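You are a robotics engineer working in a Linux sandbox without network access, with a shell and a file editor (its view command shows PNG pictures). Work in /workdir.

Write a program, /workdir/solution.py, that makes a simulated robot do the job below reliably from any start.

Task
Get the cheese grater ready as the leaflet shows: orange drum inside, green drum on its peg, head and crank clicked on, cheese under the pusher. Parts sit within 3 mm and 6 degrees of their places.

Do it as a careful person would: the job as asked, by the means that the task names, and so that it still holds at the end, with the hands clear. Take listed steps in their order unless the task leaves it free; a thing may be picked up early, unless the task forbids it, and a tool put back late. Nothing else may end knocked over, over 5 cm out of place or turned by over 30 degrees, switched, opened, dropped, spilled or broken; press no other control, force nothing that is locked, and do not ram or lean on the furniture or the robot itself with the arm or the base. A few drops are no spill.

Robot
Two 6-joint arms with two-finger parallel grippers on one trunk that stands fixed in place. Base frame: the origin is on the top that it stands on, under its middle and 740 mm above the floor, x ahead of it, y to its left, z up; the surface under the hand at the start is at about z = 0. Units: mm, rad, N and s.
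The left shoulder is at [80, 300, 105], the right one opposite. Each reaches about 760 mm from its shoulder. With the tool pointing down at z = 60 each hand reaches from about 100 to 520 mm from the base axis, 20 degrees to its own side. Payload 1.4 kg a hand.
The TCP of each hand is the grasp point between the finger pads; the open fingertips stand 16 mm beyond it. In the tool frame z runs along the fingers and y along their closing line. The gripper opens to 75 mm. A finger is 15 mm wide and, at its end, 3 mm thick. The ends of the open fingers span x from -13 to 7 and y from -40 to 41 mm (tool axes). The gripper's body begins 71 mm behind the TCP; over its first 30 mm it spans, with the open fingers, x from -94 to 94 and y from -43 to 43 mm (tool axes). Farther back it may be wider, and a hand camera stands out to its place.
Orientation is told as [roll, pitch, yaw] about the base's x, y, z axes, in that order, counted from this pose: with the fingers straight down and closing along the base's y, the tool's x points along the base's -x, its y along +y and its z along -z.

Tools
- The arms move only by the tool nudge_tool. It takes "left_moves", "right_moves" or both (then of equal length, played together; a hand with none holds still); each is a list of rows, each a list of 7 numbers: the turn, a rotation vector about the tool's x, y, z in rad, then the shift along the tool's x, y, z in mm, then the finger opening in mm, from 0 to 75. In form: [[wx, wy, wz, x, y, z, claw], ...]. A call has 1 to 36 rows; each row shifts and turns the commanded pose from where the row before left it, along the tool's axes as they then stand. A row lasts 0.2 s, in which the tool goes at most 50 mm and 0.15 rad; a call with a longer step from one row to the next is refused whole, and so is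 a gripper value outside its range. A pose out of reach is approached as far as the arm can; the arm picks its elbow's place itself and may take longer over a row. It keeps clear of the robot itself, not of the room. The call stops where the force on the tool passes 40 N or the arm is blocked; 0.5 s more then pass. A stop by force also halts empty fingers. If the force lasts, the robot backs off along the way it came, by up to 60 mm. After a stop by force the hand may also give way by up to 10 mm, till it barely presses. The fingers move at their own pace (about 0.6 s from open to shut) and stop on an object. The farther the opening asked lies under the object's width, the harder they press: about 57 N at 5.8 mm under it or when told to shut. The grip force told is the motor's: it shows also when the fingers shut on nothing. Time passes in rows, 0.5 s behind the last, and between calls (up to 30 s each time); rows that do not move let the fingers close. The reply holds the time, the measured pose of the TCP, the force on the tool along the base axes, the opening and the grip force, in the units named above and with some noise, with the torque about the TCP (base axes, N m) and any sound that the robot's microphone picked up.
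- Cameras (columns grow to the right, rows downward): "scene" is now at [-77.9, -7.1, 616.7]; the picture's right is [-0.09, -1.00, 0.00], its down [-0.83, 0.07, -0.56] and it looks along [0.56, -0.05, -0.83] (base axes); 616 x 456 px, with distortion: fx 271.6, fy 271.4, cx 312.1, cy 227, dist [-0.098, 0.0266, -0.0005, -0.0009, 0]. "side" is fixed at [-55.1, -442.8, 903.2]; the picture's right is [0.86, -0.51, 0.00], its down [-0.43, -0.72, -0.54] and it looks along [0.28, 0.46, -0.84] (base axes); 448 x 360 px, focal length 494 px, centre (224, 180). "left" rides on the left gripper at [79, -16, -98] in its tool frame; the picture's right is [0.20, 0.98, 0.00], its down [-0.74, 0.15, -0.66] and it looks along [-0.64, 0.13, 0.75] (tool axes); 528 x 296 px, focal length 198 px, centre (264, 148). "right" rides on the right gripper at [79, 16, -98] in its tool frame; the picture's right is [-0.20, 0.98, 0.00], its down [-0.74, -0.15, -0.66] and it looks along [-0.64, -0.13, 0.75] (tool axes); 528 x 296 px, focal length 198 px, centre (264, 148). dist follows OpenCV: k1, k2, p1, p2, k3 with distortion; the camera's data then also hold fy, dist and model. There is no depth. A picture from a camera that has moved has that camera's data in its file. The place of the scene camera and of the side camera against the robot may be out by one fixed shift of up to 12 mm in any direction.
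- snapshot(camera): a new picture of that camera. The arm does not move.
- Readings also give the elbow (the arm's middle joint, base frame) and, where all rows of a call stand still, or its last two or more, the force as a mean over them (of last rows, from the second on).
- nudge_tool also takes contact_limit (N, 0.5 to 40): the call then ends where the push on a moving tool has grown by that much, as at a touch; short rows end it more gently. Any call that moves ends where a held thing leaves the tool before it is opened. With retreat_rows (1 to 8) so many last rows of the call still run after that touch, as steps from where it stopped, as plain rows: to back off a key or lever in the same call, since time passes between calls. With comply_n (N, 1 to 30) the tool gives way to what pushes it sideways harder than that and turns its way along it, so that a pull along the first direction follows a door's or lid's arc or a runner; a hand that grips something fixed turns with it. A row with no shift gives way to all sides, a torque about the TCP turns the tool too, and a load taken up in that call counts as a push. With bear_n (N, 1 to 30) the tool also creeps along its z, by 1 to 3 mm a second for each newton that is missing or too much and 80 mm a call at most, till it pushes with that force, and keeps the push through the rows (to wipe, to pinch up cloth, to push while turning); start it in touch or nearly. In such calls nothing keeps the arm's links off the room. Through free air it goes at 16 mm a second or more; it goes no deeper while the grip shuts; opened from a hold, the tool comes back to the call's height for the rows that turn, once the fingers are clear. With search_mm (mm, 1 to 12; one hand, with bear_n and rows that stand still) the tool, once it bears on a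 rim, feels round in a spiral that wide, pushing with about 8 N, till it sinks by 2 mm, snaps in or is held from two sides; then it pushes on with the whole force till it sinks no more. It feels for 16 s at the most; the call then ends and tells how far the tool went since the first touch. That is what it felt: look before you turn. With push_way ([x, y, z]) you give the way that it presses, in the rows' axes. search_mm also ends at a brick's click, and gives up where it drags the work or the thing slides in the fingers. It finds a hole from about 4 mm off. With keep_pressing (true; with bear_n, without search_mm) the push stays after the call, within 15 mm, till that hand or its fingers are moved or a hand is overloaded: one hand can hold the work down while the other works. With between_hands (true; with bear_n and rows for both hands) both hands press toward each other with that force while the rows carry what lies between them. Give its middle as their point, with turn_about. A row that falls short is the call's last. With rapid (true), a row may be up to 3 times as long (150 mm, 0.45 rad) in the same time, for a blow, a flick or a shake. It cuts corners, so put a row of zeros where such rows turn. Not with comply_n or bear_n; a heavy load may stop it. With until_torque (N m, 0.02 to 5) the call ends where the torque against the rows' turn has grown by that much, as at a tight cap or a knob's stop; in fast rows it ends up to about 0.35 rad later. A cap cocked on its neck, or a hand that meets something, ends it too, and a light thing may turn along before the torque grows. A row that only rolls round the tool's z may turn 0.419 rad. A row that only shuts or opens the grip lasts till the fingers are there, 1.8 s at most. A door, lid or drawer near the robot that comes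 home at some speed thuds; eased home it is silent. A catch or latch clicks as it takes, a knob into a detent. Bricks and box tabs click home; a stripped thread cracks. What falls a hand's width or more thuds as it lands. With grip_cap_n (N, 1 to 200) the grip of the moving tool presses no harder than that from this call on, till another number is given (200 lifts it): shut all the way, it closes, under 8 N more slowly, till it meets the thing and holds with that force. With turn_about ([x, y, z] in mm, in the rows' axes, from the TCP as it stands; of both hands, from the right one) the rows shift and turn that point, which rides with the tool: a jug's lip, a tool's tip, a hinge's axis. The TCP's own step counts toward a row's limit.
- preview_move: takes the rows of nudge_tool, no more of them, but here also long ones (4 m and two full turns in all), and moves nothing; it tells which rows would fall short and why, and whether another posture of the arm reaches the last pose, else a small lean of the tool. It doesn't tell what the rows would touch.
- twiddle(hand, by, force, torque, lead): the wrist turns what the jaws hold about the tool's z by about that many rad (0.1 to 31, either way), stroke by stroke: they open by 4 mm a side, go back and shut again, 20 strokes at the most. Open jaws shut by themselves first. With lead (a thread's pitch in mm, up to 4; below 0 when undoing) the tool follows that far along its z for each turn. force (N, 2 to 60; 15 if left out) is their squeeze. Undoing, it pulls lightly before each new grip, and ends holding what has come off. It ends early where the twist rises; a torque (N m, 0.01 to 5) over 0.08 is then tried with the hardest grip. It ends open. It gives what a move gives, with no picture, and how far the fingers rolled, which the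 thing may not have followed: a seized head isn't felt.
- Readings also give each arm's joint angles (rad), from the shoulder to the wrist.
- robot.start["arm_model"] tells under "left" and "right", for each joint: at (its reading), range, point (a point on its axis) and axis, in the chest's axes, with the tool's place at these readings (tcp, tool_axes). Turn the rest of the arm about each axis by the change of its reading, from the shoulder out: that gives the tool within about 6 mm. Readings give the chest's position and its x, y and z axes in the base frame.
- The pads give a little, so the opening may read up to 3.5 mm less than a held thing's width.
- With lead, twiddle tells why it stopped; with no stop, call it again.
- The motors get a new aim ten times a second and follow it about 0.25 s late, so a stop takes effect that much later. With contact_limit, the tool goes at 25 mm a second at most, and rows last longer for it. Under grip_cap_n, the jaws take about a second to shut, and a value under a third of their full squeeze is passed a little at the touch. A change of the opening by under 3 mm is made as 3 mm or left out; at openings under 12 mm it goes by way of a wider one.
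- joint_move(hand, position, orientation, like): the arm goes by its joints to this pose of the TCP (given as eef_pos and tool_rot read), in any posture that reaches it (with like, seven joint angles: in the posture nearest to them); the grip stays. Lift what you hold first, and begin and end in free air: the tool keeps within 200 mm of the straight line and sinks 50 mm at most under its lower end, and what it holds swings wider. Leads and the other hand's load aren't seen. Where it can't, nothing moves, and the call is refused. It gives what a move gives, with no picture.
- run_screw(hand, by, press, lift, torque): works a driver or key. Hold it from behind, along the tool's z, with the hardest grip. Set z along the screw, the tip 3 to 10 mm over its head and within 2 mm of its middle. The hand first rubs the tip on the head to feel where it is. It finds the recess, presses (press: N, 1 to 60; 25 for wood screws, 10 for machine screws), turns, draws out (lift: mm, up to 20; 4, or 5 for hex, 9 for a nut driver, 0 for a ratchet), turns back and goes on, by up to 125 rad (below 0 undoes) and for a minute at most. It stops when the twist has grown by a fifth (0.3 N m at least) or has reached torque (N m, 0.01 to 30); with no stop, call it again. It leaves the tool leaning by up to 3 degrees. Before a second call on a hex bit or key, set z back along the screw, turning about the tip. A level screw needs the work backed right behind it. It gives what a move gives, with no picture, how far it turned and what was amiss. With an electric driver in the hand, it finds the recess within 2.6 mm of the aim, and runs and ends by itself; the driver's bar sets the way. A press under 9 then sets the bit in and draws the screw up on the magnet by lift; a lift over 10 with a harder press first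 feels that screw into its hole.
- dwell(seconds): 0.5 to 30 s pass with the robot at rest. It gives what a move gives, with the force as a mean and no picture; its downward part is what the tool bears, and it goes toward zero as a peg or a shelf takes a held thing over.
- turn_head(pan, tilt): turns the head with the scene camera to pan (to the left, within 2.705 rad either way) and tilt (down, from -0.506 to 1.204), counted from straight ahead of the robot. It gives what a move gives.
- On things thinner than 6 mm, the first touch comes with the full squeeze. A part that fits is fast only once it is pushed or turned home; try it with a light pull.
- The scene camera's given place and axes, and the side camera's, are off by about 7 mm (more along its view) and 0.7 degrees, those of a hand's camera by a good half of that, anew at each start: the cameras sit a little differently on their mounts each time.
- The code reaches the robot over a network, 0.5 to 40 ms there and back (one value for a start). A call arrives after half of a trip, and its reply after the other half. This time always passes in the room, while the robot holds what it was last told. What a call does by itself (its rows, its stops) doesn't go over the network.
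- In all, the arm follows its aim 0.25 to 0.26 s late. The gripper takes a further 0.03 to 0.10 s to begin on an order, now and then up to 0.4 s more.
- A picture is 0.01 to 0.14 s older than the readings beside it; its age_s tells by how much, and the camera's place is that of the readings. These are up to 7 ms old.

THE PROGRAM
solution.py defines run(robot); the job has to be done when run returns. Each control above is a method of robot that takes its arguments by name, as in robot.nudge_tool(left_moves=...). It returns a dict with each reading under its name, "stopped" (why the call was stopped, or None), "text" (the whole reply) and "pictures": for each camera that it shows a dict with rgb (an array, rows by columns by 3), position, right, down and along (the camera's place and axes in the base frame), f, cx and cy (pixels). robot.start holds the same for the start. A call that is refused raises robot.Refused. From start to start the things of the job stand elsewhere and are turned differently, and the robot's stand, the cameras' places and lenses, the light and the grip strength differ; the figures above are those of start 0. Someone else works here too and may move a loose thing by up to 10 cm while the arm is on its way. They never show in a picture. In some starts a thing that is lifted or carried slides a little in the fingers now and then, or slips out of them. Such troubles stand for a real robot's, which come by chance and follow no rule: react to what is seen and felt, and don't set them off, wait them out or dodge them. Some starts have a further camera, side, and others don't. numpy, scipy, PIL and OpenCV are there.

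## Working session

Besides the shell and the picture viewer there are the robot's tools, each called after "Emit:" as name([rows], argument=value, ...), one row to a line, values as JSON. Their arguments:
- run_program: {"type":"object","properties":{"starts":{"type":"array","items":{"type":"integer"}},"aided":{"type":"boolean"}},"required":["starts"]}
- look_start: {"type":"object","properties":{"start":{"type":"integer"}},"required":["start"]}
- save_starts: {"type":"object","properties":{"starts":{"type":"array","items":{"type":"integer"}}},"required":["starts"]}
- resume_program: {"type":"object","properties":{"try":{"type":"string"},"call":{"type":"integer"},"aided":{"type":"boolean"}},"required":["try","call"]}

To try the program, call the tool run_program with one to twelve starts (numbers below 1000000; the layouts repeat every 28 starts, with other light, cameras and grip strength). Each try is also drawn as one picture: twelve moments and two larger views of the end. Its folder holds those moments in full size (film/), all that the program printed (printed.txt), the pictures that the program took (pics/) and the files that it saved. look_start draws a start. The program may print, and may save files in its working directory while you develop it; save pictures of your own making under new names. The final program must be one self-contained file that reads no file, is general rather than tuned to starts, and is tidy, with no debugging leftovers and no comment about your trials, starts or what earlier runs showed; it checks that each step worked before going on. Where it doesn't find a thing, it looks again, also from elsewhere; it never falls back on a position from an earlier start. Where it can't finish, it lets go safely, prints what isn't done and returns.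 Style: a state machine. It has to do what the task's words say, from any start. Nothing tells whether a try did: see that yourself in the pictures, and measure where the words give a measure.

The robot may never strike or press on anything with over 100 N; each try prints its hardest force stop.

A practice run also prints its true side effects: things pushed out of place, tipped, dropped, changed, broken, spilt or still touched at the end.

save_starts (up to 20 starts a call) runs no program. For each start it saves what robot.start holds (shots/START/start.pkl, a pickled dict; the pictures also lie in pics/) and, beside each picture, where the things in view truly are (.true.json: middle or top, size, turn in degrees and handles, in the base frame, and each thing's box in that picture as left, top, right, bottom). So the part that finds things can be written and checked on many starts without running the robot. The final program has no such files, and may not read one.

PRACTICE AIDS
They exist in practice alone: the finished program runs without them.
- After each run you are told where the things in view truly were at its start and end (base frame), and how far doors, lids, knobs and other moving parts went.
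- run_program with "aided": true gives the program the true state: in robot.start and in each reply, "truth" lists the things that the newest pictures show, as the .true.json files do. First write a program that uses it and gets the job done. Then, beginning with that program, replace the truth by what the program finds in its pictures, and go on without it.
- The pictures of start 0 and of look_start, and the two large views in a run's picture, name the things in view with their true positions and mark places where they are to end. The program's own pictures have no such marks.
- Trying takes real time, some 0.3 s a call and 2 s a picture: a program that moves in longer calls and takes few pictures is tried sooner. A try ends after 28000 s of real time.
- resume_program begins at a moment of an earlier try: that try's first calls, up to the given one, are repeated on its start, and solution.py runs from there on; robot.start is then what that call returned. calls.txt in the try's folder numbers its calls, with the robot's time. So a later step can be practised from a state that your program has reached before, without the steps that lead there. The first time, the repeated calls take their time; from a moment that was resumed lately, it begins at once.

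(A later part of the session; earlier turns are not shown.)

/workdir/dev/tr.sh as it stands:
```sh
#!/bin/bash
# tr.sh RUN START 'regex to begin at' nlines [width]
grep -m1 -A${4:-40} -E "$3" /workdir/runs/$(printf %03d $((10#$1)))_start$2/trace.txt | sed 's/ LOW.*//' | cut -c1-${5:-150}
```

Emit:
run_program(starts=[105,106,107,108,109,110,111,112,113,114,115,116], aided=true)

```text
start 105: the program ran to its end; ended at 659 s after 398 calls; force stops 0; side effects: none; picture: runs/032_start105/film.png
truly, at the start (base frame, mm): grater stand middle [259.0, -15.0, 66.0], turned 121.0 degrees; catch cup middle [402.0, 169.0, 41.0], turned -93.0 degrees; coarse drum middle [177.0, 409.0, 28.0], turned -145.0 degrees; fine drum middle [410.0, -230.0, 73.0], turned -149.0 degrees; cheddar cube middle [439.0, -312.0, 30.0], turned -25.0 degrees; food pusher middle [363.0, 293.0, 44.0], turned -33.0 degrees; grater head middle [467.0, 288.0, 83.0], turned 124.0 degrees; grater crank middle [336.0, -317.0, 35.0], turned 31.0 degrees; short beech board middle [323.0, -17.0, 6.0], turned -93.0 degrees; cheese grater leaflet middle [596.0, -41.0, 133.0], turned -90.0 degrees
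truly, at the end (base frame, mm): grater stand middle [313.0, -4.0, 66.0], turned -103.0 degrees; catch cup middle [289.0, 51.0, 59.0], turned -126.0 degrees; coarse drum middle [271.0, -29.0, 155.0], turned -13.0 degrees; fine drum middle [357.0, -50.0, 91.0], turned -119.0 degrees; cheddar cube middle [271.0, -34.0, 200.0], turned 76.0 degrees; food pusher middle [271.0, -36.0, 250.0], turned -103.0 degrees; grater head middle [271.0, -28.0, 168.0], turned -103.0 degrees; grater crank middle [255.0, -96.0, 123.0], turned 141.0 degrees; short beech board middle [323.0, -17.0, 6.0], turned -93.0 degrees
The grater is ready.
calls 399 clock 659 cpu 105

start 106: the program ran to its end; ended at 1380 s after 807 calls; force stops 1, the hardest at 40 N; side effects: none; picture: runs/032_start106/film.png
truly, at the start (base frame, mm): grater stand middle [203.0, 30.0, 64.0], turned -79.0 degrees; catch cup middle [399.0, 265.0, 41.0], turned -89.0 degrees; coarse drum middle [165.0, 512.0, 28.0], turned 10.0 degrees; fine drum middle [441.0, -92.0, 73.0], turned -131.0 degrees; cheddar cube middle [446.0, -264.0, 30.0], turned -106.0 degrees; food pusher middle [192.0, 263.0, 44.0], turned 120.0 degrees; grater head middle [464.0, 401.0, 83.0], turned 79.0 degrees; grater crank middle [327.0, -131.0, 35.0], turned -7.0 degrees; short beech board middle [334.0, 73.0, 6.0], turned -89.0 degrees; cheese grater leaflet middle [612.0, 92.0, 133.0], turned -90.0 degrees; pan grip middle [180.0, -330.0, -137.0], turned -90.0 degrees; long beech board middle [305.0, 75.0, -154.0], turned -90.0 degrees; green napkin middle [424.0, -660.0, 17.0], its own corners [[508.0, -719.0, 3.0], [439.0, -671.0, 1.0], [324.0, -587.0, 1.0], [425.0, -709.0, 40.0]], 19% lying open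; red napkin middle [179.0, -669.0, 19.0], its own corners [[229.0, -734.0, 1.0], [243.0, -616.0, 2.0], [156.0, -545.0, 1.0], [120.0, -793.0, 1.0]], 32% lying open
truly, at the end (base frame, mm): grater stand middle [307.0, 21.0, 66.0], turned -114.0 degrees; catch cup middle [294.0, 78.0, 59.0], turned -147.0 degrees; coarse drum middle [262.0, 4.0, 155.0], turned -22.0 degrees; fine drum middle [340.0, -32.0, 91.0], turned -126.0 degrees; cheddar cube middle [261.0, -1.0, 200.0], turned -25.0 degrees; food pusher middle [261.0, 0.0, 250.0], turned 65.0 degrees; grater head middle [262.0, 5.0, 168.0], turned -115.0 degrees; grater crank middle [233.0, -60.0, 125.0], turned -55.0 degrees; short beech board middle [335.0, 74.0, 6.0], turned -89.0 degrees; pan grip middle [180.0, -330.0, -137.0], turned -90.0 degrees; red napkin middle [179.0, -669.0, 19.0], its own corners [[229.0, -734.0, 1.0], [243.0, -616.0, 2.0], [156.0, -545.0, 1.0], [120.0, -793.0, 1.0]], 32% lying open
fit: stopped in row 25 (left hand): the held thing left the tool; the commanded pose is now the measured one
take: stopped in row 6 (left hand): the held thing left the tool; the commanded pose is now the measured one
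fit: the crank does not go home
set_aside: a pose is out of the right arm's reach
recover: a pose is out of the right arm's reach
set_aside: stopped in row 5 (left hand): the held thing left the tool; the commanded pose is now the measured one
The grater is ready.
calls 808 clock 1380 cpu 222

start 107: the program ran to its end; ended at 801 s after 494 calls; force stops 0; side effects: none; picture: runs/032_start107/film.png
truly, at the start (base frame, mm): grater stand middle [239.0, -129.0, 66.0], turned 165.0 degrees; catch cup middle [351.0, 60.0, 41.0], turned 75.0 degrees; coarse drum middle [242.0, 214.0, 73.0], turned -56.0 degrees; fine drum middle [421.0, -116.0, 73.0], turned 104.0 degrees; cheddar cube middle [453.0, -385.0, 30.0], turned 86.0 degrees; food pusher middle [359.0, 185.0, 44.0], turned -120.0 degrees; grater head middle [244.0, 84.0, 83.0], turned 100.0 degrees; grater crank middle [239.0, -305.0, 35.0], turned 18.0 degrees; short beech board middle [327.0, -114.0, 6.0], turned -90.0 degrees; cheese grater leaflet middle [604.0, -177.0, 133.0], turned -88.0 degrees
truly, at the end (base frame, mm): grater stand middle [300.0, 30.0, 66.0], turned -94.0 degrees; catch cup middle [267.0, 80.0, 59.0], turned 76.0 degrees; coarse drum middle [263.0, -3.0, 155.0], turned 178.0 degrees; fine drum middle [351.0, -9.0, 91.0], turned 119.0 degrees; cheddar cube middle [262.0, -12.0, 200.0], turned 178.0 degrees; food pusher middle [264.0, -10.0, 250.0], turned -92.0 degrees; grater head middle [263.0, -2.0, 168.0], turned -92.0 degrees; grater crank middle [260.0, -72.0, 123.0], turned 132.0 degrees; short beech board middle [327.0, -114.0, 6.0], turned -90.0 degrees
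The grater is ready.
calls 495 clock 801 cpu 141

start 108: the program ran to its end; ended at 785 s after 451 calls; force stops 0; side effects: none; picture: runs/032_start108/film.png
truly, at the start (base frame, mm): grater stand middle [236.0, -193.0, 66.0], turned -178.0 degrees; catch cup middle [336.0, 13.0, 41.0], turned 140.0 degrees; coarse drum middle [184.0, 157.0, 73.0], turned 37.0 degrees; fine drum middle [314.0, -364.0, 73.0], turned -61.0 degrees; cheddar cube middle [346.0, -506.0, 30.0], turned -106.0 degrees; food pusher middle [395.0, 187.0, 44.0], turned 142.0 degrees; grater head middle [182.0, -7.0, 83.0], turned -139.0 degrees; grater crank middle [286.0, -529.0, 35.0], turned -104.0 degrees; cheese grater leaflet middle [568.0, -253.0, 133.0], turned -89.0 degrees; short beech board middle [287.0, -165.0, 6.0], turned -90.0 degrees
truly, at the end (base frame, mm): grater stand middle [303.0, 27.0, 66.0], turned -102.0 degrees; catch cup middle [279.0, 81.0, 59.0], turned 64.0 degrees; coarse drum middle [262.0, 0.0, 155.0], turned -9.0 degrees; fine drum middle [349.0, -18.0, 91.0], turned -1.0 degrees; cheddar cube middle [261.0, -7.0, 200.0], turned -10.0 degrees; food pusher middle [262.0, -7.0, 250.0], turned 80.0 degrees; grater head middle [262.0, 1.0, 168.0], turned -100.0 degrees; grater crank middle [250.0, -68.0, 123.0], turned 19.0 degrees; short beech board middle [287.0, -165.0, 6.0], turned -90.0 degrees; cheese grater leaflet middle [568.0, -253.0, 133.0], turned -89.0 degrees
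The grater is ready.
calls 452 clock 785 cpu 143

start 109: the program ran to its end; ended at 769 s after 456 calls; force stops 0; side effects: none; picture: runs/032_start109/film.png
truly, at the start (base frame, mm): grater stand middle [189.0, -53.0, 63.0], turned -16.0 degrees; catch cup middle [400.0, 154.0, 41.0], turned -92.0 degrees; coarse drum middle [552.0, 293.0, 28.0], turned 94.0 degrees; fine drum middle [398.0, -187.0, 73.0], turned 7.0 degrees; cheddar cube middle [290.0, -263.0, 30.0], turned -133.0 degrees; food pusher middle [222.0, 329.0, 44.0], turned -152.0 degrees; grater head middle [251.0, 201.0, 83.0], turned 44.0 degrees; grater crank middle [380.0, -343.0, 35.0], turned -40.0 degrees; short beech board middle [324.0, -34.0, 6.0], turned -92.0 degrees; cheese grater leaflet middle [609.0, -29.0, 133.0], turned -91.0 degrees
truly, at the end (base frame, mm): grater stand middle [314.0, -24.0, 66.0], turned -101.0 degrees; catch cup middle [290.0, 29.0, 59.0], turned -140.0 degrees; coarse drum middle [273.0, -51.0, 155.0], turned -11.0 degrees; fine drum middle [358.0, -69.0, 91.0], turned 22.0 degrees; cheddar cube middle [270.0, -55.0, 200.0], turned -101.0 degrees; food pusher middle [271.0, -56.0, 250.0], turned -101.0 degrees; grater head middle [273.0, -50.0, 168.0], turned -101.0 degrees; grater crank middle [259.0, -119.0, 124.0], turned -167.0 degrees; short beech board middle [325.0, -34.0, 6.0], turned -92.0 degrees
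set_aside: stopped in row 21 (right hand): the held thing left the tool; the commanded pose is now the measured one
The grater is ready.
calls 457 clock 769 cpu 121

start 110: the program ran to its end; ended at 2263 s after 1161 calls; force stops 1, the hardest at 42 N; side effects: none; picture: runs/032_start110/film.png
truly, at the start (base frame, mm): grater stand middle [283.0, -119.0, 66.0], turned -8.0 degrees; catch cup middle [404.0, 67.0, 41.0], turned -92.0 degrees; coarse drum middle [206.0, 212.0, 73.0], turned 86.0 degrees; fine drum middle [366.0, -280.0, 73.0], turned -10.0 degrees; cheddar cube middle [250.0, -417.0, 30.0], turned 134.0 degrees; food pusher middle [535.0, 232.0, 21.0], turned -56.0 degrees; grater head middle [352.0, 384.0, 43.0], turned 37.0 degrees; grater crank middle [198.0, -256.0, 35.0], turned -173.0 degrees; short beech board middle [326.0, -120.0, 6.0], turned -92.0 degrees; cheese grater leaflet middle [615.0, -120.0, 133.0], turned -91.0 degrees; long beech board middle [305.0, -125.0, -154.0], turned -90.0 degrees
truly, at the end (base frame, mm): grater stand middle [325.0, 8.0, 66.0], turned -104.0 degrees; catch cup middle [302.0, 62.0, 59.0], turned -120.0 degrees; coarse drum middle [283.0, -17.0, 155.0], turned -160.0 degrees; fine drum middle [369.0, -39.0, 91.0], turned 35.0 degrees; cheddar cube middle [251.0, -416.0, 30.0], turned 134.0 degrees; food pusher middle [535.0, 232.0, 21.0], turned -56.0 degrees; grater head middle [283.0, -16.0, 168.0], turned -103.0 degrees; grater crank middle [242.0, -164.0, 24.0], turned -74.0 degrees; short beech board middle [328.0, -119.0, 6.0], turned -92.0 degrees
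take: the head is not where it was
take: the fingers missed the head
fit: stopped in row 18 (right hand): the held thing left the tool; the commanded pose is now the measured one
survey: not found: crank
survey: not found: crank
survey: not found: crank
fit: the crank is not where it was
take: the crank is not where it was
survey: not found: crank
fit: a pose is out of the right arm's reach
release: the crank is not where it was
Not done: crank, cheese, pusher
calls 1162 clock 2263 cpu 359

start 111: the program ran to its end; ended at 938 s after 546 calls; force stops 0; side effects: none; picture: runs/032_start111/film.png
truly, at the start (base frame, mm): grater stand middle [333.0, -180.0, 66.0], turned 20.0 degrees; catch cup middle [422.0, 31.0, 41.0], turned 82.0 degrees; coarse drum middle [314.0, 43.0, 73.0], turned 73.0 degrees; fine drum middle [421.0, -387.0, 73.0], turned 25.0 degrees; cheddar cube middle [234.0, -404.0, 30.0], turned 88.0 degrees; food pusher middle [304.0, 223.0, 21.0], turned 24.0 degrees; grater head middle [206.0, 34.0, 83.0], turned -165.0 degrees; grater crank middle [222.0, -326.0, 35.0], turned 0.0 degrees; short beech board middle [335.0, -176.0, 6.0], turned -91.0 degrees; cheese grater leaflet middle [607.0, -60.0, 133.0], turned -93.0 degrees
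truly, at the end (base frame, mm): grater stand middle [329.0, 1.0, 66.0], turned -104.0 degrees; catch cup middle [306.0, 55.0, 59.0], turned 100.0 degrees; coarse drum middle [287.0, -24.0, 155.0], turned -13.0 degrees; fine drum middle [371.0, -45.0, 91.0], turned 101.0 degrees; cheddar cube middle [286.0, -31.0, 200.0], turned -10.0 degrees; food pusher middle [287.0, -31.0, 250.0], turned -103.0 degrees; grater head middle [287.0, -24.0, 168.0], turned -103.0 degrees; grater crank middle [271.0, -91.0, 124.0], turned 169.0 degrees; short beech board middle [335.0, -176.0, 6.0], turned -91.0 degrees
take: the crank is not where it was
The grater is ready.
calls 547 clock 938 cpu 149

start 112: the program ran to its end; ended at 4090 s after 2301 calls; force stops 0; side effects: none; picture: runs/032_start112/film.png
truly, at the start (base frame, mm): grater stand middle [312.0, -101.0, 66.0], turned -89.0 degrees; catch cup middle [372.0, 94.0, 41.0], turned -171.0 degrees; coarse drum middle [111.0, 163.0, 28.0], turned -92.0 degrees; fine drum middle [411.0, -242.0, 73.0], turned -91.0 degrees; cheddar cube middle [153.0, -139.0, 18.0], turned -12.0 degrees; food pusher middle [365.0, 246.0, 44.0], turned 110.0 degrees; grater head middle [270.0, 95.0, 83.0], turned -89.0 degrees; grater crank middle [204.0, -303.0, 35.0], turned -27.0 degrees; short beech board middle [332.0, -101.0, 6.0], turned -89.0 degrees; cheese grater leaflet middle [613.0, -153.0, 133.0], turned -88.0 degrees
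truly, at the end (base frame, mm): grater stand middle [311.0, -74.0, 66.0], turned -104.0 degrees; catch cup middle [287.0, -19.0, 59.0], turned 164.0 degrees; coarse drum middle [111.0, 163.0, 28.0], turned -92.0 degrees; fine drum middle [354.0, -120.0, 91.0], turned -76.0 degrees; cheddar cube middle [153.0, -139.0, 18.0], turned -12.0 degrees; food pusher middle [366.0, 247.0, 44.0], turned 110.0 degrees; grater head middle [417.0, -545.0, 71.0], turned 150.0 degrees; grater crank middle [205.0, -301.0, 35.0], turned -27.0 degrees; short beech board middle [333.0, -99.0, 6.0], turned -89.0 degrees
fit: the head does not go home
fit: the head does not go home
fit: the head does not go home
fit: the head does not go home
fit: the head does not go home
fit: the head does not go home
fit: the head does not go home
fit: the head does not go home
fit: the head does not go home
fit: the head does not go home
fit: the head does not go home
Not done: head, orange drum, crank, cheese, pusher
calls 2302 clock 4090 cpu 657

start 113: the program ran to its end; ended at 828 s after 492 calls; force stops 0; side effects: none; picture: runs/032_start113/film.png
truly, at the start (base frame, mm): grater stand middle [220.0, 24.0, 64.0], turned 105.0 degrees; catch cup middle [401.0, 155.0, 41.0], turned 55.0 degrees; coarse drum middle [196.0, 387.0, 73.0], turned -73.0 degrees; fine drum middle [417.0, 39.0, 73.0], turned 0.0 degrees; cheddar cube middle [175.0, -226.0, 24.0], turned -67.0 degrees; food pusher middle [390.0, 395.0, 44.0], turned -21.0 degrees; grater head middle [225.0, 230.0, 83.0], turned -49.0 degrees; grater crank middle [453.0, -266.0, 35.0], turned 79.0 degrees; short beech board middle [326.0, 48.0, 6.0], turned -88.0 degrees; cheese grater leaflet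 middle [615.0, 40.0, 133.0], turned -89.0 degrees; pan grip middle [180.0, -330.0, -137.0], turned -90.0 degrees; poaching cup middle [177.0, -240.0, -124.0], turned -90.0 degrees; long beech board middle [305.0, 75.0, -154.0], turned -90.0 degrees; green napkin middle [423.0, -660.0, 17.0], its own corners [[508.0, -719.0, 3.0], [439.0, -671.0, 1.0], [324.0, -587.0, 1.0], [425.0, -709.0, 40.0]], 19% lying open; red napkin middle [179.0, -669.0, 19.0], its own corners [[229.0, -734.0, 1.0], [243.0, -616.0, 2.0], [156.0, -545.0, 1.0], [120.0, -793.0, 1.0]], 32% lying open
truly, at the end (base frame, mm): grater stand middle [313.0, -54.0, 66.0], turned -103.0 degrees; catch cup middle [291.0, 0.0, 59.0], turned 19.0 degrees; coarse drum middle [272.0, -79.0, 155.0], turned 166.0 degrees; fine drum middle [357.0, -100.0, 91.0], turned -17.0 degrees; cheddar cube middle [271.0, -80.0, 200.0], turned -14.0 degrees; food pusher middle [272.0, -85.0, 250.0], turned -104.0 degrees; grater head middle [272.0, -78.0, 168.0], turned -104.0 degrees; grater crank middle [255.0, -146.0, 124.0], turned -5.0 degrees; short beech board middle [326.0, 48.0, 6.0], turned -88.0 degrees; pan grip middle [180.0, -330.0, -137.0], turned -90.0 degrees; red napkin middle [179.0, -669.0, 19.0], its own corners [[229.0, -734.0, 1.0], [243.0, -616.0, 2.0], [156.0, -545.0, 1.0], [120.0, -793.0, 1.0]], 32% lying open; poaching cup middle [177.0, -240.0, -124.0], turned -90.0 degrees
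The grater is ready.
calls 493 clock 828 cpu 146

start 114: the program ran to its end; ended at 824 s after 491 calls; force stops 0; side effects: none; picture: runs/032_start114/film.png
truly, at the start (base frame, mm): grater stand middle [264.0, -143.0, 66.0], turned 115.0 degrees; catch cup middle [398.0, 42.0, 41.0], turned -93.0 degrees; coarse drum middle [209.0, 187.0, 73.0], turned 77.0 degrees; fine drum middle [404.0, -335.0, 73.0], turned 35.0 degrees; cheddar cube middle [335.0, -485.0, 30.0], turned 85.0 degrees; food pusher middle [135.0, 46.0, 21.0], turned -83.0 degrees; grater head middle [294.0, 78.0, 83.0], turned -58.0 degrees; grater crank middle [239.0, -331.0, 35.0], turned 90.0 degrees; short beech board middle [319.0, -145.0, 6.0], turned -93.0 degrees; cheese grater leaflet middle [596.0, -154.0, 133.0], turned -90.0 degrees
truly, at the end (base frame, mm): grater stand middle [312.0, 4.0, 66.0], turned -102.0 degrees; catch cup middle [287.0, 58.0, 59.0], turned -123.0 degrees; coarse drum middle [270.0, -22.0, 155.0], turned -13.0 degrees; fine drum middle [356.0, -42.0, 91.0], turned 81.0 degrees; cheddar cube middle [270.0, -26.0, 200.0], turned 167.0 degrees; food pusher middle [270.0, -28.0, 250.0], turned 77.0 degrees; grater head middle [270.0, -21.0, 168.0], turned -103.0 degrees; grater crank middle [255.0, -89.0, 124.0], turned 5.0 degrees; short beech board middle [319.0, -145.0, 6.0], turned -93.0 degrees
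The grater is ready.
calls 492 clock 824 cpu 142

start 115: the program ran to its end; ended at 941 s after 537 calls; force stops 0; side effects: none; picture: runs/032_start115/film.png
truly, at the start (base frame, mm): grater stand middle [213.0, -110.0, 64.0], turned 13.0 degrees; catch cup middle [390.0, 63.0, 41.0], turned -91.0 degrees; coarse drum middle [221.0, 231.0, 73.0], turned 161.0 degrees; fine drum middle [353.0, -297.0, 73.0], turned 94.0 degrees; cheddar cube middle [217.0, -353.0, 30.0], turned -90.0 degrees; food pusher middle [428.0, 158.0, 44.0], turned 177.0 degrees; grater head middle [234.0, 84.0, 83.0], turned -14.0 degrees; grater crank middle [239.0, -458.0, 35.0], turned 0.0 degrees; short beech board middle [316.0, -125.0, 6.0], turned -91.0 degrees; cheese grater leaflet middle [593.0, -135.0, 133.0], turned -93.0 degrees
truly, at the end (base frame, mm): grater stand middle [323.0, -3.0, 66.0], turned -102.0 degrees; catch cup middle [300.0, 51.0, 59.0], turned -123.0 degrees; coarse drum middle [282.0, -27.0, 155.0], turned -14.0 degrees; fine drum middle [367.0, -48.0, 91.0], turned 124.0 degrees; cheddar cube middle [281.0, -34.0, 200.0], turned -14.0 degrees; food pusher middle [282.0, -35.0, 250.0], turned -104.0 degrees; grater head middle [282.0, -27.0, 168.0], turned -104.0 degrees; grater crank middle [264.0, -94.0, 124.0], turned 166.0 degrees; short beech board middle [316.0, -125.0, 6.0], turned -91.0 degrees
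survey: not found: green drum
The grater is ready.
calls 538 clock 941 cpu 149

start 116: the program ran to its end; ended at 787 s after 475 calls; force stops 0; side effects: none; picture: runs/032_start116/film.png
truly, at the start (base frame, mm): grater stand middle [181.0, -105.0, 63.0], turned 106.0 degrees; catch cup middle [399.0, 62.0, 41.0], turned 98.0 degrees; coarse drum middle [256.0, 217.0, 73.0], turned -72.0 degrees; fine drum middle [352.0, -311.0, 73.0], turned 144.0 degrees; cheddar cube middle [354.0, -470.0, 30.0], turned 16.0 degrees; food pusher middle [435.0, 225.0, 44.0], turned 169.0 degrees; grater head middle [218.0, 73.0, 83.0], turned -90.0 degrees; grater crank middle [272.0, -464.0, 35.0], turned -81.0 degrees; short beech board middle [329.0, -123.0, 6.0], turned -88.0 degrees; cheese grater leaflet middle [604.0, -139.0, 133.0], turned -92.0 degrees
truly, at the end (base frame, mm): grater stand middle [310.0, 26.0, 66.0], turned -103.0 degrees; catch cup middle [287.0, 81.0, 59.0], turned 108.0 degrees; coarse drum middle [268.0, 1.0, 155.0], turned 169.0 degrees; fine drum middle [354.0, -20.0, 91.0], turned -170.0 degrees; cheddar cube middle [268.0, -4.0, 200.0], turned 80.0 degrees; food pusher middle [268.0, -5.0, 250.0], turned 80.0 degrees; grater head middle [268.0, 2.0, 168.0], turned -101.0 degrees; grater crank middle [255.0, -67.0, 124.0], turned -14.0 degrees; short beech board middle [329.0, -123.0, 6.0], turned -88.0 degrees
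The grater is ready.
calls 476 clock 787 cpu 139
```

```bash
cd /workdir/dev; bash tr.sh 032 112 'TAKE.*head' 75 200
```

```text
TAKE [33] t=78 cpu=43 head right seated=False cost 0.5 w45 at(8.2 0.0 121.7) z(-0.0 0.5 -0.9)->(0.4 -0.2 -0.9) (268.7 95.2 11.0)->(410.0 -540.0 0.0)
  [35] head 0.73/263 err(-1.1 -0.2 -1.1) dyaw 0.0 tilt 0.2/0
  [37] head 0.78/333 err(-1.1 0.4 -0.5) dyaw -0.1 tilt 0.5/0
  [38] claw right 0 -> 45.6 force 57.5
  [40] head 0.75/334 err(-0.5 -0.1 0.7) dyaw 0.4 tilt 0.5/0
SET_ASIDE [40] t=118 cpu=44
  [42] head 0.73/333 err(-0.3 -5.1 -1.2) dyaw 0.0 tilt 0.3/0
  [44] head 0.73/334 err(0.3 -3.2 -0.3) dyaw -0.3 tilt 0.4/1
RELEASE [45] t=131 cpu=46
  [47] claw right 49 -> 48.5 force 0.0
  [48] claw right 67 -> 66.5 force 0.0
  [51] head 0.82/288 err(-0.1 -3.2 -1.2) dyaw -0.2 tilt 1.7/0
CHOOSE [51] t=136 cpu=47
TAKE [51] t=136 cpu=49 stand right seated=False cost 3.4 w51 at(40.1 -35.3 78.0) z(-0.0 0.0 -1.0)->(0.0 0.0 -1.0) (311.5 -102.6 12.1)->(310.0 -78.0 12.0)
  [53] stand 0.93/333 err(-0.3 -1.6 0.2) dyaw -0.3 tilt 0.3/0
  [55] stand 0.91/405 err(-0.4 -1.6 0.3) dyaw -0.3 tilt 0.3/0
  [57] stand 0.93/403 err(-0.4 -1.5 0.4) dyaw -0.3 tilt 0.3/0
  [59] stand 0.93/402 err(-0.4 -1.5 0.5) dyaw -0.2 tilt 0.3/0
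  [61] claw right 0 -> 51.2 force 56.9
  [63] stand 0.91/405 err(-0.2 -1.0 1.1) dyaw -0.2 tilt 0.8/1
SET_ASIDE [63] t=156 cpu=51
  [65] stand 0.91/404 err(-0.1 -1.3 0.5) dyaw 0.3 tilt 0.3/1
  [67] stand 0.93/404 err(-0.5 -0.9 0.6) dyaw 0.2 tilt 0.4/0
  [69] stand 0.93/404 err(-0.5 -0.6 1.0) dyaw -0.2 tilt 0.1/0
RELEASE [70] t=164 cpu=52
  [72] claw right 55 -> 55.1 force 0.1
  [73] claw right 75 -> 75.0 force 0.1
  [76] stand 0.90/444 err(-0.9 -0.8 0.9) dyaw -0.2 tilt 0.3/0
CHOOSE [76] t=170 cpu=52
TAKE [76] t=170 cpu=54 cup left seated=True cost 0.0 w4 at(42.1 -1.6 50.7) z(0.3 -0.1 -1.0)->(0.3 -0.1 -1.0) (371.1 93.8 13.0)->(285.5 -22.6 31.1)
  [79] cup 0.89/225 err(-0.7 -0.7 1.0) dyaw 0.0 tilt 0.6/0
  [81] cup 0.91/247 err(-0.7 -0.8 1.0) dyaw 0.0 tilt 0.5/0
  [83] cup 0.92/247 err(-0.7 -0.8 1.0) dyaw 0.0 tilt 0.4/0
  [85] cup 0.93/251 err(-0.6 -0.8 1.0) dyaw 0.0 tilt 0.4/0
  [86] claw left 0 -> 4.9 force 57.1
  [88] cup 0.92/206 err(0.6 0.2 0.8) dyaw 0.0 tilt 3.9/4
FIT [88] t=188 cpu=56
  [92] cup 0.87/262 aside(1.1 0.5 -0.0) out 34.5 ang 0.3 TRUE(0.6 1.0 34.0) err(-0.9 -1.6 1.4) dyaw 0.0 tilt 0.3/0
  [92] stand 0.80/338 err(-1.3 -1.0 0.8) dyaw -0.0 tilt 0.1/0
    line up
  [95] cup 0.86/286 aside(-1.5 1.1 0.0) out 17.0 ang 0.6 TRUE(-1.4 2.0 17.0) err(-1.2 -2.2 0.9) dyaw 0.0 tilt 0.8/1
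  [95] stand 0.78/311 err(-1.4 -1.1 0.8) dyaw -0.1 tilt 0.2/0
  [98] cup 0.85/283 aside(-0.5 0.2 0.0) out 15.2 ang 0.5 TRUE(-1.4 1.0 15.0) err(-0.2 -2.0 1.2) dyaw 0.0 tilt 0.6/1
  [98] stand 0.80/311 err(-1.4 -1.1 0.8) dyaw -0.1 tilt 0.2/0
  [101] cup 0.85/283 aside(-0.7 -0.6 0.0) out 4.3 ang 0.4 TRUE(-1.4 -0.0 4.0) err(-0.6 -1.4 1.3) dyaw 0.0 tilt 0.3/0
  [101] stand 0.75/307 err(-1.4 -1.1 0.9) dyaw -0.2 tilt 0.2/0
  [105] cup 0.84/281 aside(1.1 -1.3 -0.0) out 3.5 ang 0.3 TRUE(0.6 -0.0 4.0) err(-0.8 -2.2 0.6) dyaw 0.0 tilt 0.1/0
  [105] stand 0.74/308 err(-1.4 -1.1 0.9) dyaw -0.2 tilt 0.2/0
    push 2.5
      ft left [-0.5, -2.4, 5.1] [0.01, -0.1, -0.02] want (0.0 -0.0 2.0)
      ft left [0.0, 0.4, -0.3] [0.01, -0.1, 0.0] want (0.0 -0.0 2.0)
  [109] cup 0.77/283 aside(-0.1 -0.4 -0.0) out 0.3 ang 0.2 TRUE(-0.4 -0.0 0.0) err(-1.0 -1.3 1.5) dyaw 0.0 tilt 0.1/0
  [109] stand 0.75/307 err(-1.4 -1.1 1.0) dyaw -0.2 tilt 0.2/0
RELEASE [110] t=224 cpu=60
  [112] claw left 8 -> 7.8 force 0.1
  [113] claw left 30 -> 30.9 force 0.1
  [116] cup 0.78/344 aside(-0.5 -0.3 0.0) out -0.1 ang 0.5 TRUE(-0.4 -0.0 0.0) err(-1.5 -1.1 1.1) dyaw 0.0 tilt 0.3/0
CHOOSE [116] t=230 cpu=61
TAKE [116] t=230 cpu=62 green drum right seated=True cost 0.1 w54 at(-2.1 0.0 60.6) z(0.3 0.1 -0.9)->(0.3 0.2 -0.9) (409.5 -242.9 12.7)->(352.1 -124.4 30.8)
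  [119] green drum 0.81/218 err(-0.8 -1.9 0.3) dyaw 0.0 tilt 0.8/0
  [121] green drum 0.85/288 err(-0.7 -2.0 0.6) dyaw 0.0 tilt 0.7/0
  [123] green drum 0.83/294 err(-0.7 -2.0 0.6) dyaw 0.0 tilt 0.7/0
  [125] green drum 0.81/295 err(-0.6 -2.0 0.7) dyaw 0.0 tilt 0.7/0
  [126] claw right 0 -> 52.9 force 56.8
  [128] green drum 0.84/286 err(-0.6 -2.8 2.1) dyaw 0.0 tilt 0.8/0
FIT [128] t=252 cpu=64
  [132] green drum 0.79/386 aside(-0.1 -2.4 -0.0) out 50.3 ang 0.2 TRUE(-0.8 -1.8 49.5) err(-1.0 -2.1 1.8) dyaw 0.0 tilt 0.0/1
  [132] stand 0.82/265 err(-1.6 -1.3 1.2) dyaw -0.2 tilt 0.2/0
    line up
  [135] green drum 0.75/390 aside(-0.1 -0.1 -0.0) out 34.7 ang 0.1 TRUE(0.2 0.2 33.5) err(-1.9 -2.0 2.2) dyaw 0.0 tilt 0.3/0
  [135] stand 0.81/272 err(-1.6 -1.3 1.2) dyaw -0.2 tilt 0.2/0
  [138] green drum 0.74/390 aside(-1.3 -0.7 -0.0) out 30.8 ang 0.3 TRUE(-1.8 -0.8 29.5) err(-0.9 -1.4 2.4) dyaw 0.0 tilt 0.3/0
  [138] stand 0.81/274 err(-1.6 -1.3 1.3) dyaw -0.1 tilt 0.2/0
  [141] green drum 0.71/386 aside(-1.5 0.1 0.0) out 17.6 ang 0.1 TRUE(-1.8 0.2 16.5) err(-1.2 -1.6 2.3) dyaw 0.0 tilt 0.2/0
  [141] stand 0.74/280 err(-1.6 -1.3 1.3) dyaw -0.1 tilt 0.2/0
  [144] green drum 0.71/384 aside(-1.1 -0.2 0.0) out 3.7 ang 0.1 TRUE(-0.8 0.2 2.5) err(-1.9 -1.8 2.4) dyaw 0.0 tilt 0.1/0
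```

```bash
cd /workdir/dev; bash tr.sh 032 112 'TAKE.*head.*seated=True' 110 200 | grep -v '\] stand' | sed 's/ dyaw.*//' | head -62; grep 'TAKE.*head' ../runs/032_start112/trace.txt | cut -c1-170
```

```text
TAKE [154] t=279 cpu=71 head right seated=True cost 1.2 w45 at(8.7 0.0 121.3) z(0.7 -0.4 -0.6)->(0.2 0.7 -0.6) (408.6 -539.8 0.6)->(266.6 -102.4 98.7)
  [157] head 0.89/212 err(-0.3 -3.0 0.1)
  [159] head 0.82/237 err(-0.3 -2.9 0.1)
  [161] head 0.81/240 err(-0.2 -2.9 0.1)
  [162] claw right 0 -> 45.6 force 57.7
  [164] head 0.78/234 err(-1.6 -3.7 0.5)
FIT [164] t=297 cpu=73
  [168] head 0.72/365 aside(-9.7 4.5 0.3) out 49.5 ang 1.6 TRUE(-2.2 -0.9 50.1) err(-1.6 -0.3 2.0)
    line up
  [171] head 0.71/373 aside(-3.7 1.6 0.1) out 36.1 ang 0.7 TRUE(5.8 -2.9 36.1) err(-1.8 0.1 2.2)
  [174] head 0.69/375 aside(0.7 -1.7 -0.0) out 31.3 ang 0.3 TRUE(9.8 -4.9 31.1) err(-1.9 -0.2 2.0)
  [177] head 0.66/368 aside(1.7 -1.8 -0.0) out 30.2 ang 0.5 TRUE(9.8 -4.9 30.1) err(-1.6 -0.5 1.9)
  [180] head 0.67/375 aside(-0.4 0.4 0.0) out 29.6 ang 0.1 TRUE(7.8 -2.9 29.1) err(-1.3 -0.2 2.4)
  [183] head 0.69/379 aside(-1.1 0.3 0.0) out 22.7 ang 0.5 TRUE(6.8 -2.9 23.1) err(-1.6 -0.6 1.5)
  [187] head 0.68/382 aside(0.9 1.2 -0.0) out 23.0 ang 0.8 TRUE(8.8 -2.9 23.1) err(-1.9 0.2 1.8)
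    push 2.5
  [191] head 0.68/380 aside(0.7 -1.7 -0.0) out 22.8 ang 0.5 TRUE(8.8 -4.9 23.1) err(-1.9 -0.3 1.4)
    push 4.0
      ft right [-0.3, -0.6, 7.4] [-0.23, 0.09, -0.04] want (0.1 -0.0 2.5)
      ft right [-1.4, 0.8, 2.6] [-0.09, 0.02, 0.03] want (0.1 -0.0 2.5)
  [195] head 0.66/376 aside(0.5 -1.3 -0.0) out 22.8 ang 0.7 TRUE(8.8 -4.9 23.1) err(-2.3 -0.5 1.4)
    push 4.0
      ft right [0.3, 0.3, 5.4] [-0.2, 0.14, 0.0] want (0.1 -0.0 2.5)
      ft right [-1.0, 1.3, 1.7] [-0.02, -0.01, 0.0] want (0.1 -0.0 2.5)
  [199] head 0.68/379 aside(0.6 -1.4 -0.0) out 22.8 ang 0.5 TRUE(8.8 -5.9 23.1) err(-1.9 0.1 1.4)
    push 4.0
      ft right [0.8, -1.3, 5.7] [-0.17, 0.19, 0.03] want (0.1 -0.0 2.5)
      ft right [-3.0, -0.6, -0.1] [0.0, 0.0, 0.0] want (0.1 -0.0 2.5)
  [203] head 0.67/378 aside(0.2 -1.0 -0.0) out 22.8 ang 0.4 TRUE(8.8 -4.9 23.1) err(-2.2 -0.2 1.4)
    line up
  [207] head 0.69/363 aside(1.6 -1.2 -0.0) out 34.3 ang 0.1 TRUE(9.8 -4.9 34.1) err(-1.3 -0.5 1.8)
  [210] head 0.69/369 aside(0.6 -1.7 -0.0) out 33.2 ang 0.3 TRUE(9.8 -5.9 33.1) err(-2.3 0.1 1.7)
  [213] head 0.67/369 aside(-3.6 -0.0 0.0) out 30.7 ang 0.7 TRUE(7.8 -4.9 30.1) err(-2.2 0.2 1.7)
  [216] head 0.69/372 aside(-1.7 0.7 0.0) out 30.1 ang 0.4 TRUE(8.8 -3.9 29.1) err(-1.4 -0.7 2.0)
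  [219] head 0.68/375 aside(-1.4 0.5 0.0) out 28.6 ang 0.4 TRUE(8.8 -3.9 27.1) err(-1.3 -0.9 2.4)
  [222] head 0.66/375 aside(0.2 1.0 0.0) out 23.9 ang 1.4 TRUE(9.8 -4.9 23.1) err(-2.4 0.3 1.7)
  [226] head 0.68/376 aside(1.5 1.4 -0.0) out 24.1 ang 1.0 TRUE(10.8 -3.9 23.1) err(-1.5 -0.3 1.8)
    push 2.5
  [230] head 0.68/374 aside(0.3 0.2 -0.0) out 23.9 ang 0.7 TRUE(10.8 -5.9 23.1) err(-2.3 0.7 1.6)
    push 4.0
      ft right [-1.2, -0.3, 3.5] [-0.09, 0.15, -0.02] want (0.0 -0.0 2.5)
      ft right [-2.2, -0.6, 1.2] [-0.06, 0.08, 0.01] want (0.0 -0.0 2.5)
  [234] head 0.68/374 aside(0.6 0.1 -0.0) out 24.1 ang 0.8 TRUE(10.8 -4.9 23.1) err(-2.2 -0.2 1.7)
    push 4.0
      ft right [-0.6, 0.1, 2.9] [-0.03, 0.05, -0.02] want (0.0 -0.0 2.5)
      ft right [-2.3, 0.9, 1.2] [-0.02, 0.05, -0.08] want (0.0 -0.0 2.5)
  [238] head 0.69/375 aside(0.8 0.3 -0.0) out 24.0 ang 0.9 TRUE(10.8 -4.9 23.1) err(-2.1 -0.4 1.7)
    push 4.0
      ft right [-2.1, -1.5, 2.0] [0.01, 0.06, 0.03] want (0.0 -0.0 2.5)
      ft right [-1.7, 0.1, 1.6] [-0.04, 0.06, 0.02] want (0.0 -0.0 2.5)
  [242] head 0.69/373 aside(0.2 -0.1 -0.0) out 23.9 ang 0.4 TRUE(10.8 -4.9 23.1) err(-2.0 -0.4 1.5)
    line up
  [246] head 0.66/361 aside(2.3 -2.6 -0.0) out 34.0 ang 0.5 TRUE(12.8 -7.9 33.1) err(-1.9 0.3 1.5)
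  [249] head 0.66/367 aside(-0.2 -0.7 -0.0) out 32.8 ang 0.3 TRUE(10.8 -5.9 31.1) err(-1.9 0.6 2.2)
  [252] head 0.70/375 aside(-1.8 2.6 0.0) out 24.1 ang 0.6 TRUE(8.8 -2.9 23.1) err(-1.6 -0.2 1.7)
  [256] head 0.70/372 aside(1.0 1.8 -0.0) out 23.9 ang 0.7 TRUE(11.8 -3.9 23.1) err(-2.4 0.3 1.5)
    push 2.5
  [260] head 0.69/374 aside(0.7 0.3 -0.0) out 23.9 ang 0.8 TRUE(10.8 -4.9 23.1) err(-1.7 -0.3 1.4)
    push 4.0
      ft right [-1.8, -1.2, 0.4] [0.03, 0.05, 0.06] want (0.0 -0.0 2.5)
      ft right [-1.5, -1.1, 2.4] [-0.1, 0.08, 0.0] want (0.0 -0.0 2.5)
  [264] head 0.67/373 aside(0.6 0.6 -0.0) out 23.9 ang 0.7 TRUE(10.8 -4.9 23.1) err(-2.0 0.3 1.4)
TAKE [33] t=78 cpu=43 head right seated=False cost 0.5 w45 at(8.2 0.0 121.7) z(-0.0 0.5 -0.9)->(0.4 -0.2 -0.9) (268.7 95.2 11.0)->(410.0 -540.0 0.0)
TAKE [154] t=279 cpu=71 head right seated=True cost 1.2 w45 at(8.7 0.0 121.3) z(0.7 -0.4 -0.6)->(0.2 0.7 -0.6) (408.6 -539.8 0.6)->(266.6 -102.4 98.7)
TAKE [347] t=657 cpu=142 head right seated=True cost 1.5 w45 at(9.1 0.0 120.7) z(0.8 -0.5 -0.4)->(0.2 0.9 -0.3) (411.9 -542.1 1.8)->(275.6 -104.7 98.3)
TAKE [540] t=994 cpu=178 head right seated=True cost 3.5 w45 at(12.8 0.0 106.1) z(0.8 -0.5 -0.3)->(0.2 0.9 -0.3) (416.5 -545.9 2.7)->(274.8 -104.5 98.6)
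TAKE [750] t=1406 cpu=282 head right seated=True cost 4.2 w45 at(8.7 0.0 121.3) z(0.7 -0.4 -0.6)->(0.2 0.8 -0.6) (418.3 -548.5 2.5)->(275.2 -104.6 98.9)
TAKE [948] t=1741 cpu=311 head right seated=False cost 4.3 w45 at(7.9 0.0 121.9) z(0.3 -0.2 -0.9)->(0.3 -0.2 -0.9) (422.0 -551.5 2.9)->(410.0 -540.0 0.0)
TAKE [968] t=1766 cpu=315 head right seated=True cost 1.2 w45 at(8.7 0.0 121.3) z(0.7 -0.4 -0.6)->(0.2 0.7 -0.6) (408.6 -539.2 1.9)->(274.7 -104.1 99.1)
TAKE [1179] t=2106 cpu=344 head right seated=True cost 1.5 w45 at(9.1 0.0 120.7) z(0.8 -0.5 -0.3)->(0.2 0.9 -0.3) (411.2 -543.0 3.1)->(275.0 -103.8 99.1)
TAKE [1350] t=2391 cpu=372 head right seated=True cost 3.5 w45 at(12.8 0.0 106.1) z(0.8 -0.5 -0.3)->(0.2 0.9 -0.3) (415.5 -546.6 3.1)->(274.6 -104.0 98.9)
TAKE [1561] t=2810 cpu=484 head right seated=True cost 4.2 w45 at(8.7 0.0 121.3) z(0.7 -0.4 -0.6)->(0.2 0.8 -0.6) (417.9 -547.9 2.8)->(275.4 -103.7 98.5)
TAKE [1749] t=3142 cpu=512 head right seated=False cost 4.2 w45 at(7.9 0.0 121.9) z(0.3 -0.2 -0.9)->(0.3 -0.2 -0.9) (419.8 -549.9 3.4)->(410.0 -540.0 0.0)
TAKE [1769] t=3167 cpu=516 head right seated=True cost 1.2 w45 at(8.7 0.0 121.3) z(0.7 -0.4 -0.6)->(0.2 0.7 -0.6) (409.8 -538.2 1.6)->(274.8 -103.1 98.7)
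TAKE [1961] t=3502 cpu=548 head right seated=True cost 1.5 w45 at(9.1 0.0 120.7) z(0.8 -0.5 -0.3)->(0.2 0.9 -0.3) (414.2 -542.5 3.5)->(275.1 -102.9 98.7)
TAKE [2145] t=3795 cpu=579 head right seated=True cost 3.5 w45 at(12.8 0.0 106.1) z(0.8 -0.5 -0.3)->(0.2 0.9 -0.3) (415.2 -546.1 3.3)->(275.0 -103.1 98.6)
```

```bash
cd /workdir/dev; grep -E '\] stand|SURVEY' ../runs/032_start112/trace.txt | sed -n '16,26p;66,84p' | cut -c1-170; OMP_NUM_THREADS=1 python3 rlib.py 32 112 168 183
```

```text
  [109] stand 0.75/307 err(-1.4 -1.1 1.0) dyaw -0.2 tilt 0.2/0
  [132] stand 0.82/265 err(-1.6 -1.3 1.2) dyaw -0.2 tilt 0.2/0
  [135] stand 0.81/272 err(-1.6 -1.3 1.2) dyaw -0.2 tilt 0.2/0
  [138] stand 0.81/274 err(-1.6 -1.3 1.3) dyaw -0.1 tilt 0.2/0
  [141] stand 0.74/280 err(-1.6 -1.3 1.3) dyaw -0.1 tilt 0.2/0
  [144] stand 0.71/294 err(-1.6 -1.3 1.3) dyaw -0.0 tilt 0.1/0
  [147] stand 0.73/292 err(-1.6 -1.3 1.3) dyaw -0.0 tilt 0.1/0
  [168] stand 0.79/195 err(4.2 -2.3 1.7) dyaw -0.1 tilt 1.4/0
  [171] stand 0.73/195 err(4.6 -2.2 1.6) dyaw 0.0 tilt 1.3/0
  [174] stand 0.75/195 err(4.6 -2.2 1.5) dyaw -0.0 tilt 1.2/0
  [177] stand 0.76/196 err(4.6 -2.2 1.4) dyaw -0.0 tilt 1.2/0
  [324] stand 0.75/173 err(7.7 -4.4 0.1) dyaw -0.1 tilt 0.8/0
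  [328] stand 0.76/173 err(7.7 -4.3 0.1) dyaw -0.1 tilt 0.8/0
  [332] stand 0.81/174 err(7.7 -4.4 0.1) dyaw -0.1 tilt 0.8/0
  [358] stand 0.75/192 err(6.9 -4.4 0.4) dyaw -0.2 tilt 0.8/0
  [361] stand 0.80/191 err(6.9 -4.3 0.3) dyaw -0.2 tilt 0.7/0
  [364] stand 0.79/193 err(6.9 -4.3 0.3) dyaw -0.2 tilt 0.7/0
  [367] stand 0.76/180 err(6.8 -4.3 0.3) dyaw -0.2 tilt 0.7/0
  [371] stand 0.78/178 err(6.8 -4.3 0.3) dyaw -0.3 tilt 0.7/0
  [375] stand 0.77/178 err(6.8 -4.3 0.3) dyaw -0.3 tilt 0.8/0
  [379] stand 0.75/176 err(6.8 -4.3 0.3) dyaw -0.3 tilt 0.8/0
  [383] stand 0.77/183 err(6.8 -4.3 0.3) dyaw -0.3 tilt 0.8/0
  [387] stand 0.75/185 err(6.8 -4.3 0.3) dyaw -0.3 tilt 0.8/0
  [391] stand 0.79/197 err(6.8 -4.2 0.4) dyaw -0.2 tilt 0.8/0
  [394] stand 0.83/197 err(6.8 -4.2 0.4) dyaw -0.2 tilt 0.8/0
  [397] stand 0.79/198 err(6.7 -4.2 0.4) dyaw -0.2 tilt 0.8/0
  [400] stand 0.80/197 err(6.7 -4.2 0.3) dyaw -0.3 tilt 0.8/0
  [403] stand 0.78/186 err(6.7 -4.3 0.4) dyaw -0.2 tilt 0.8/0
  [407] stand 0.80/182 err(6.7 -4.2 0.4) dyaw -0.2 tilt 0.8/0
  [411] stand 0.78/186 err(6.7 -4.2 0.4) dyaw -0.2 tilt 0.8/0
```

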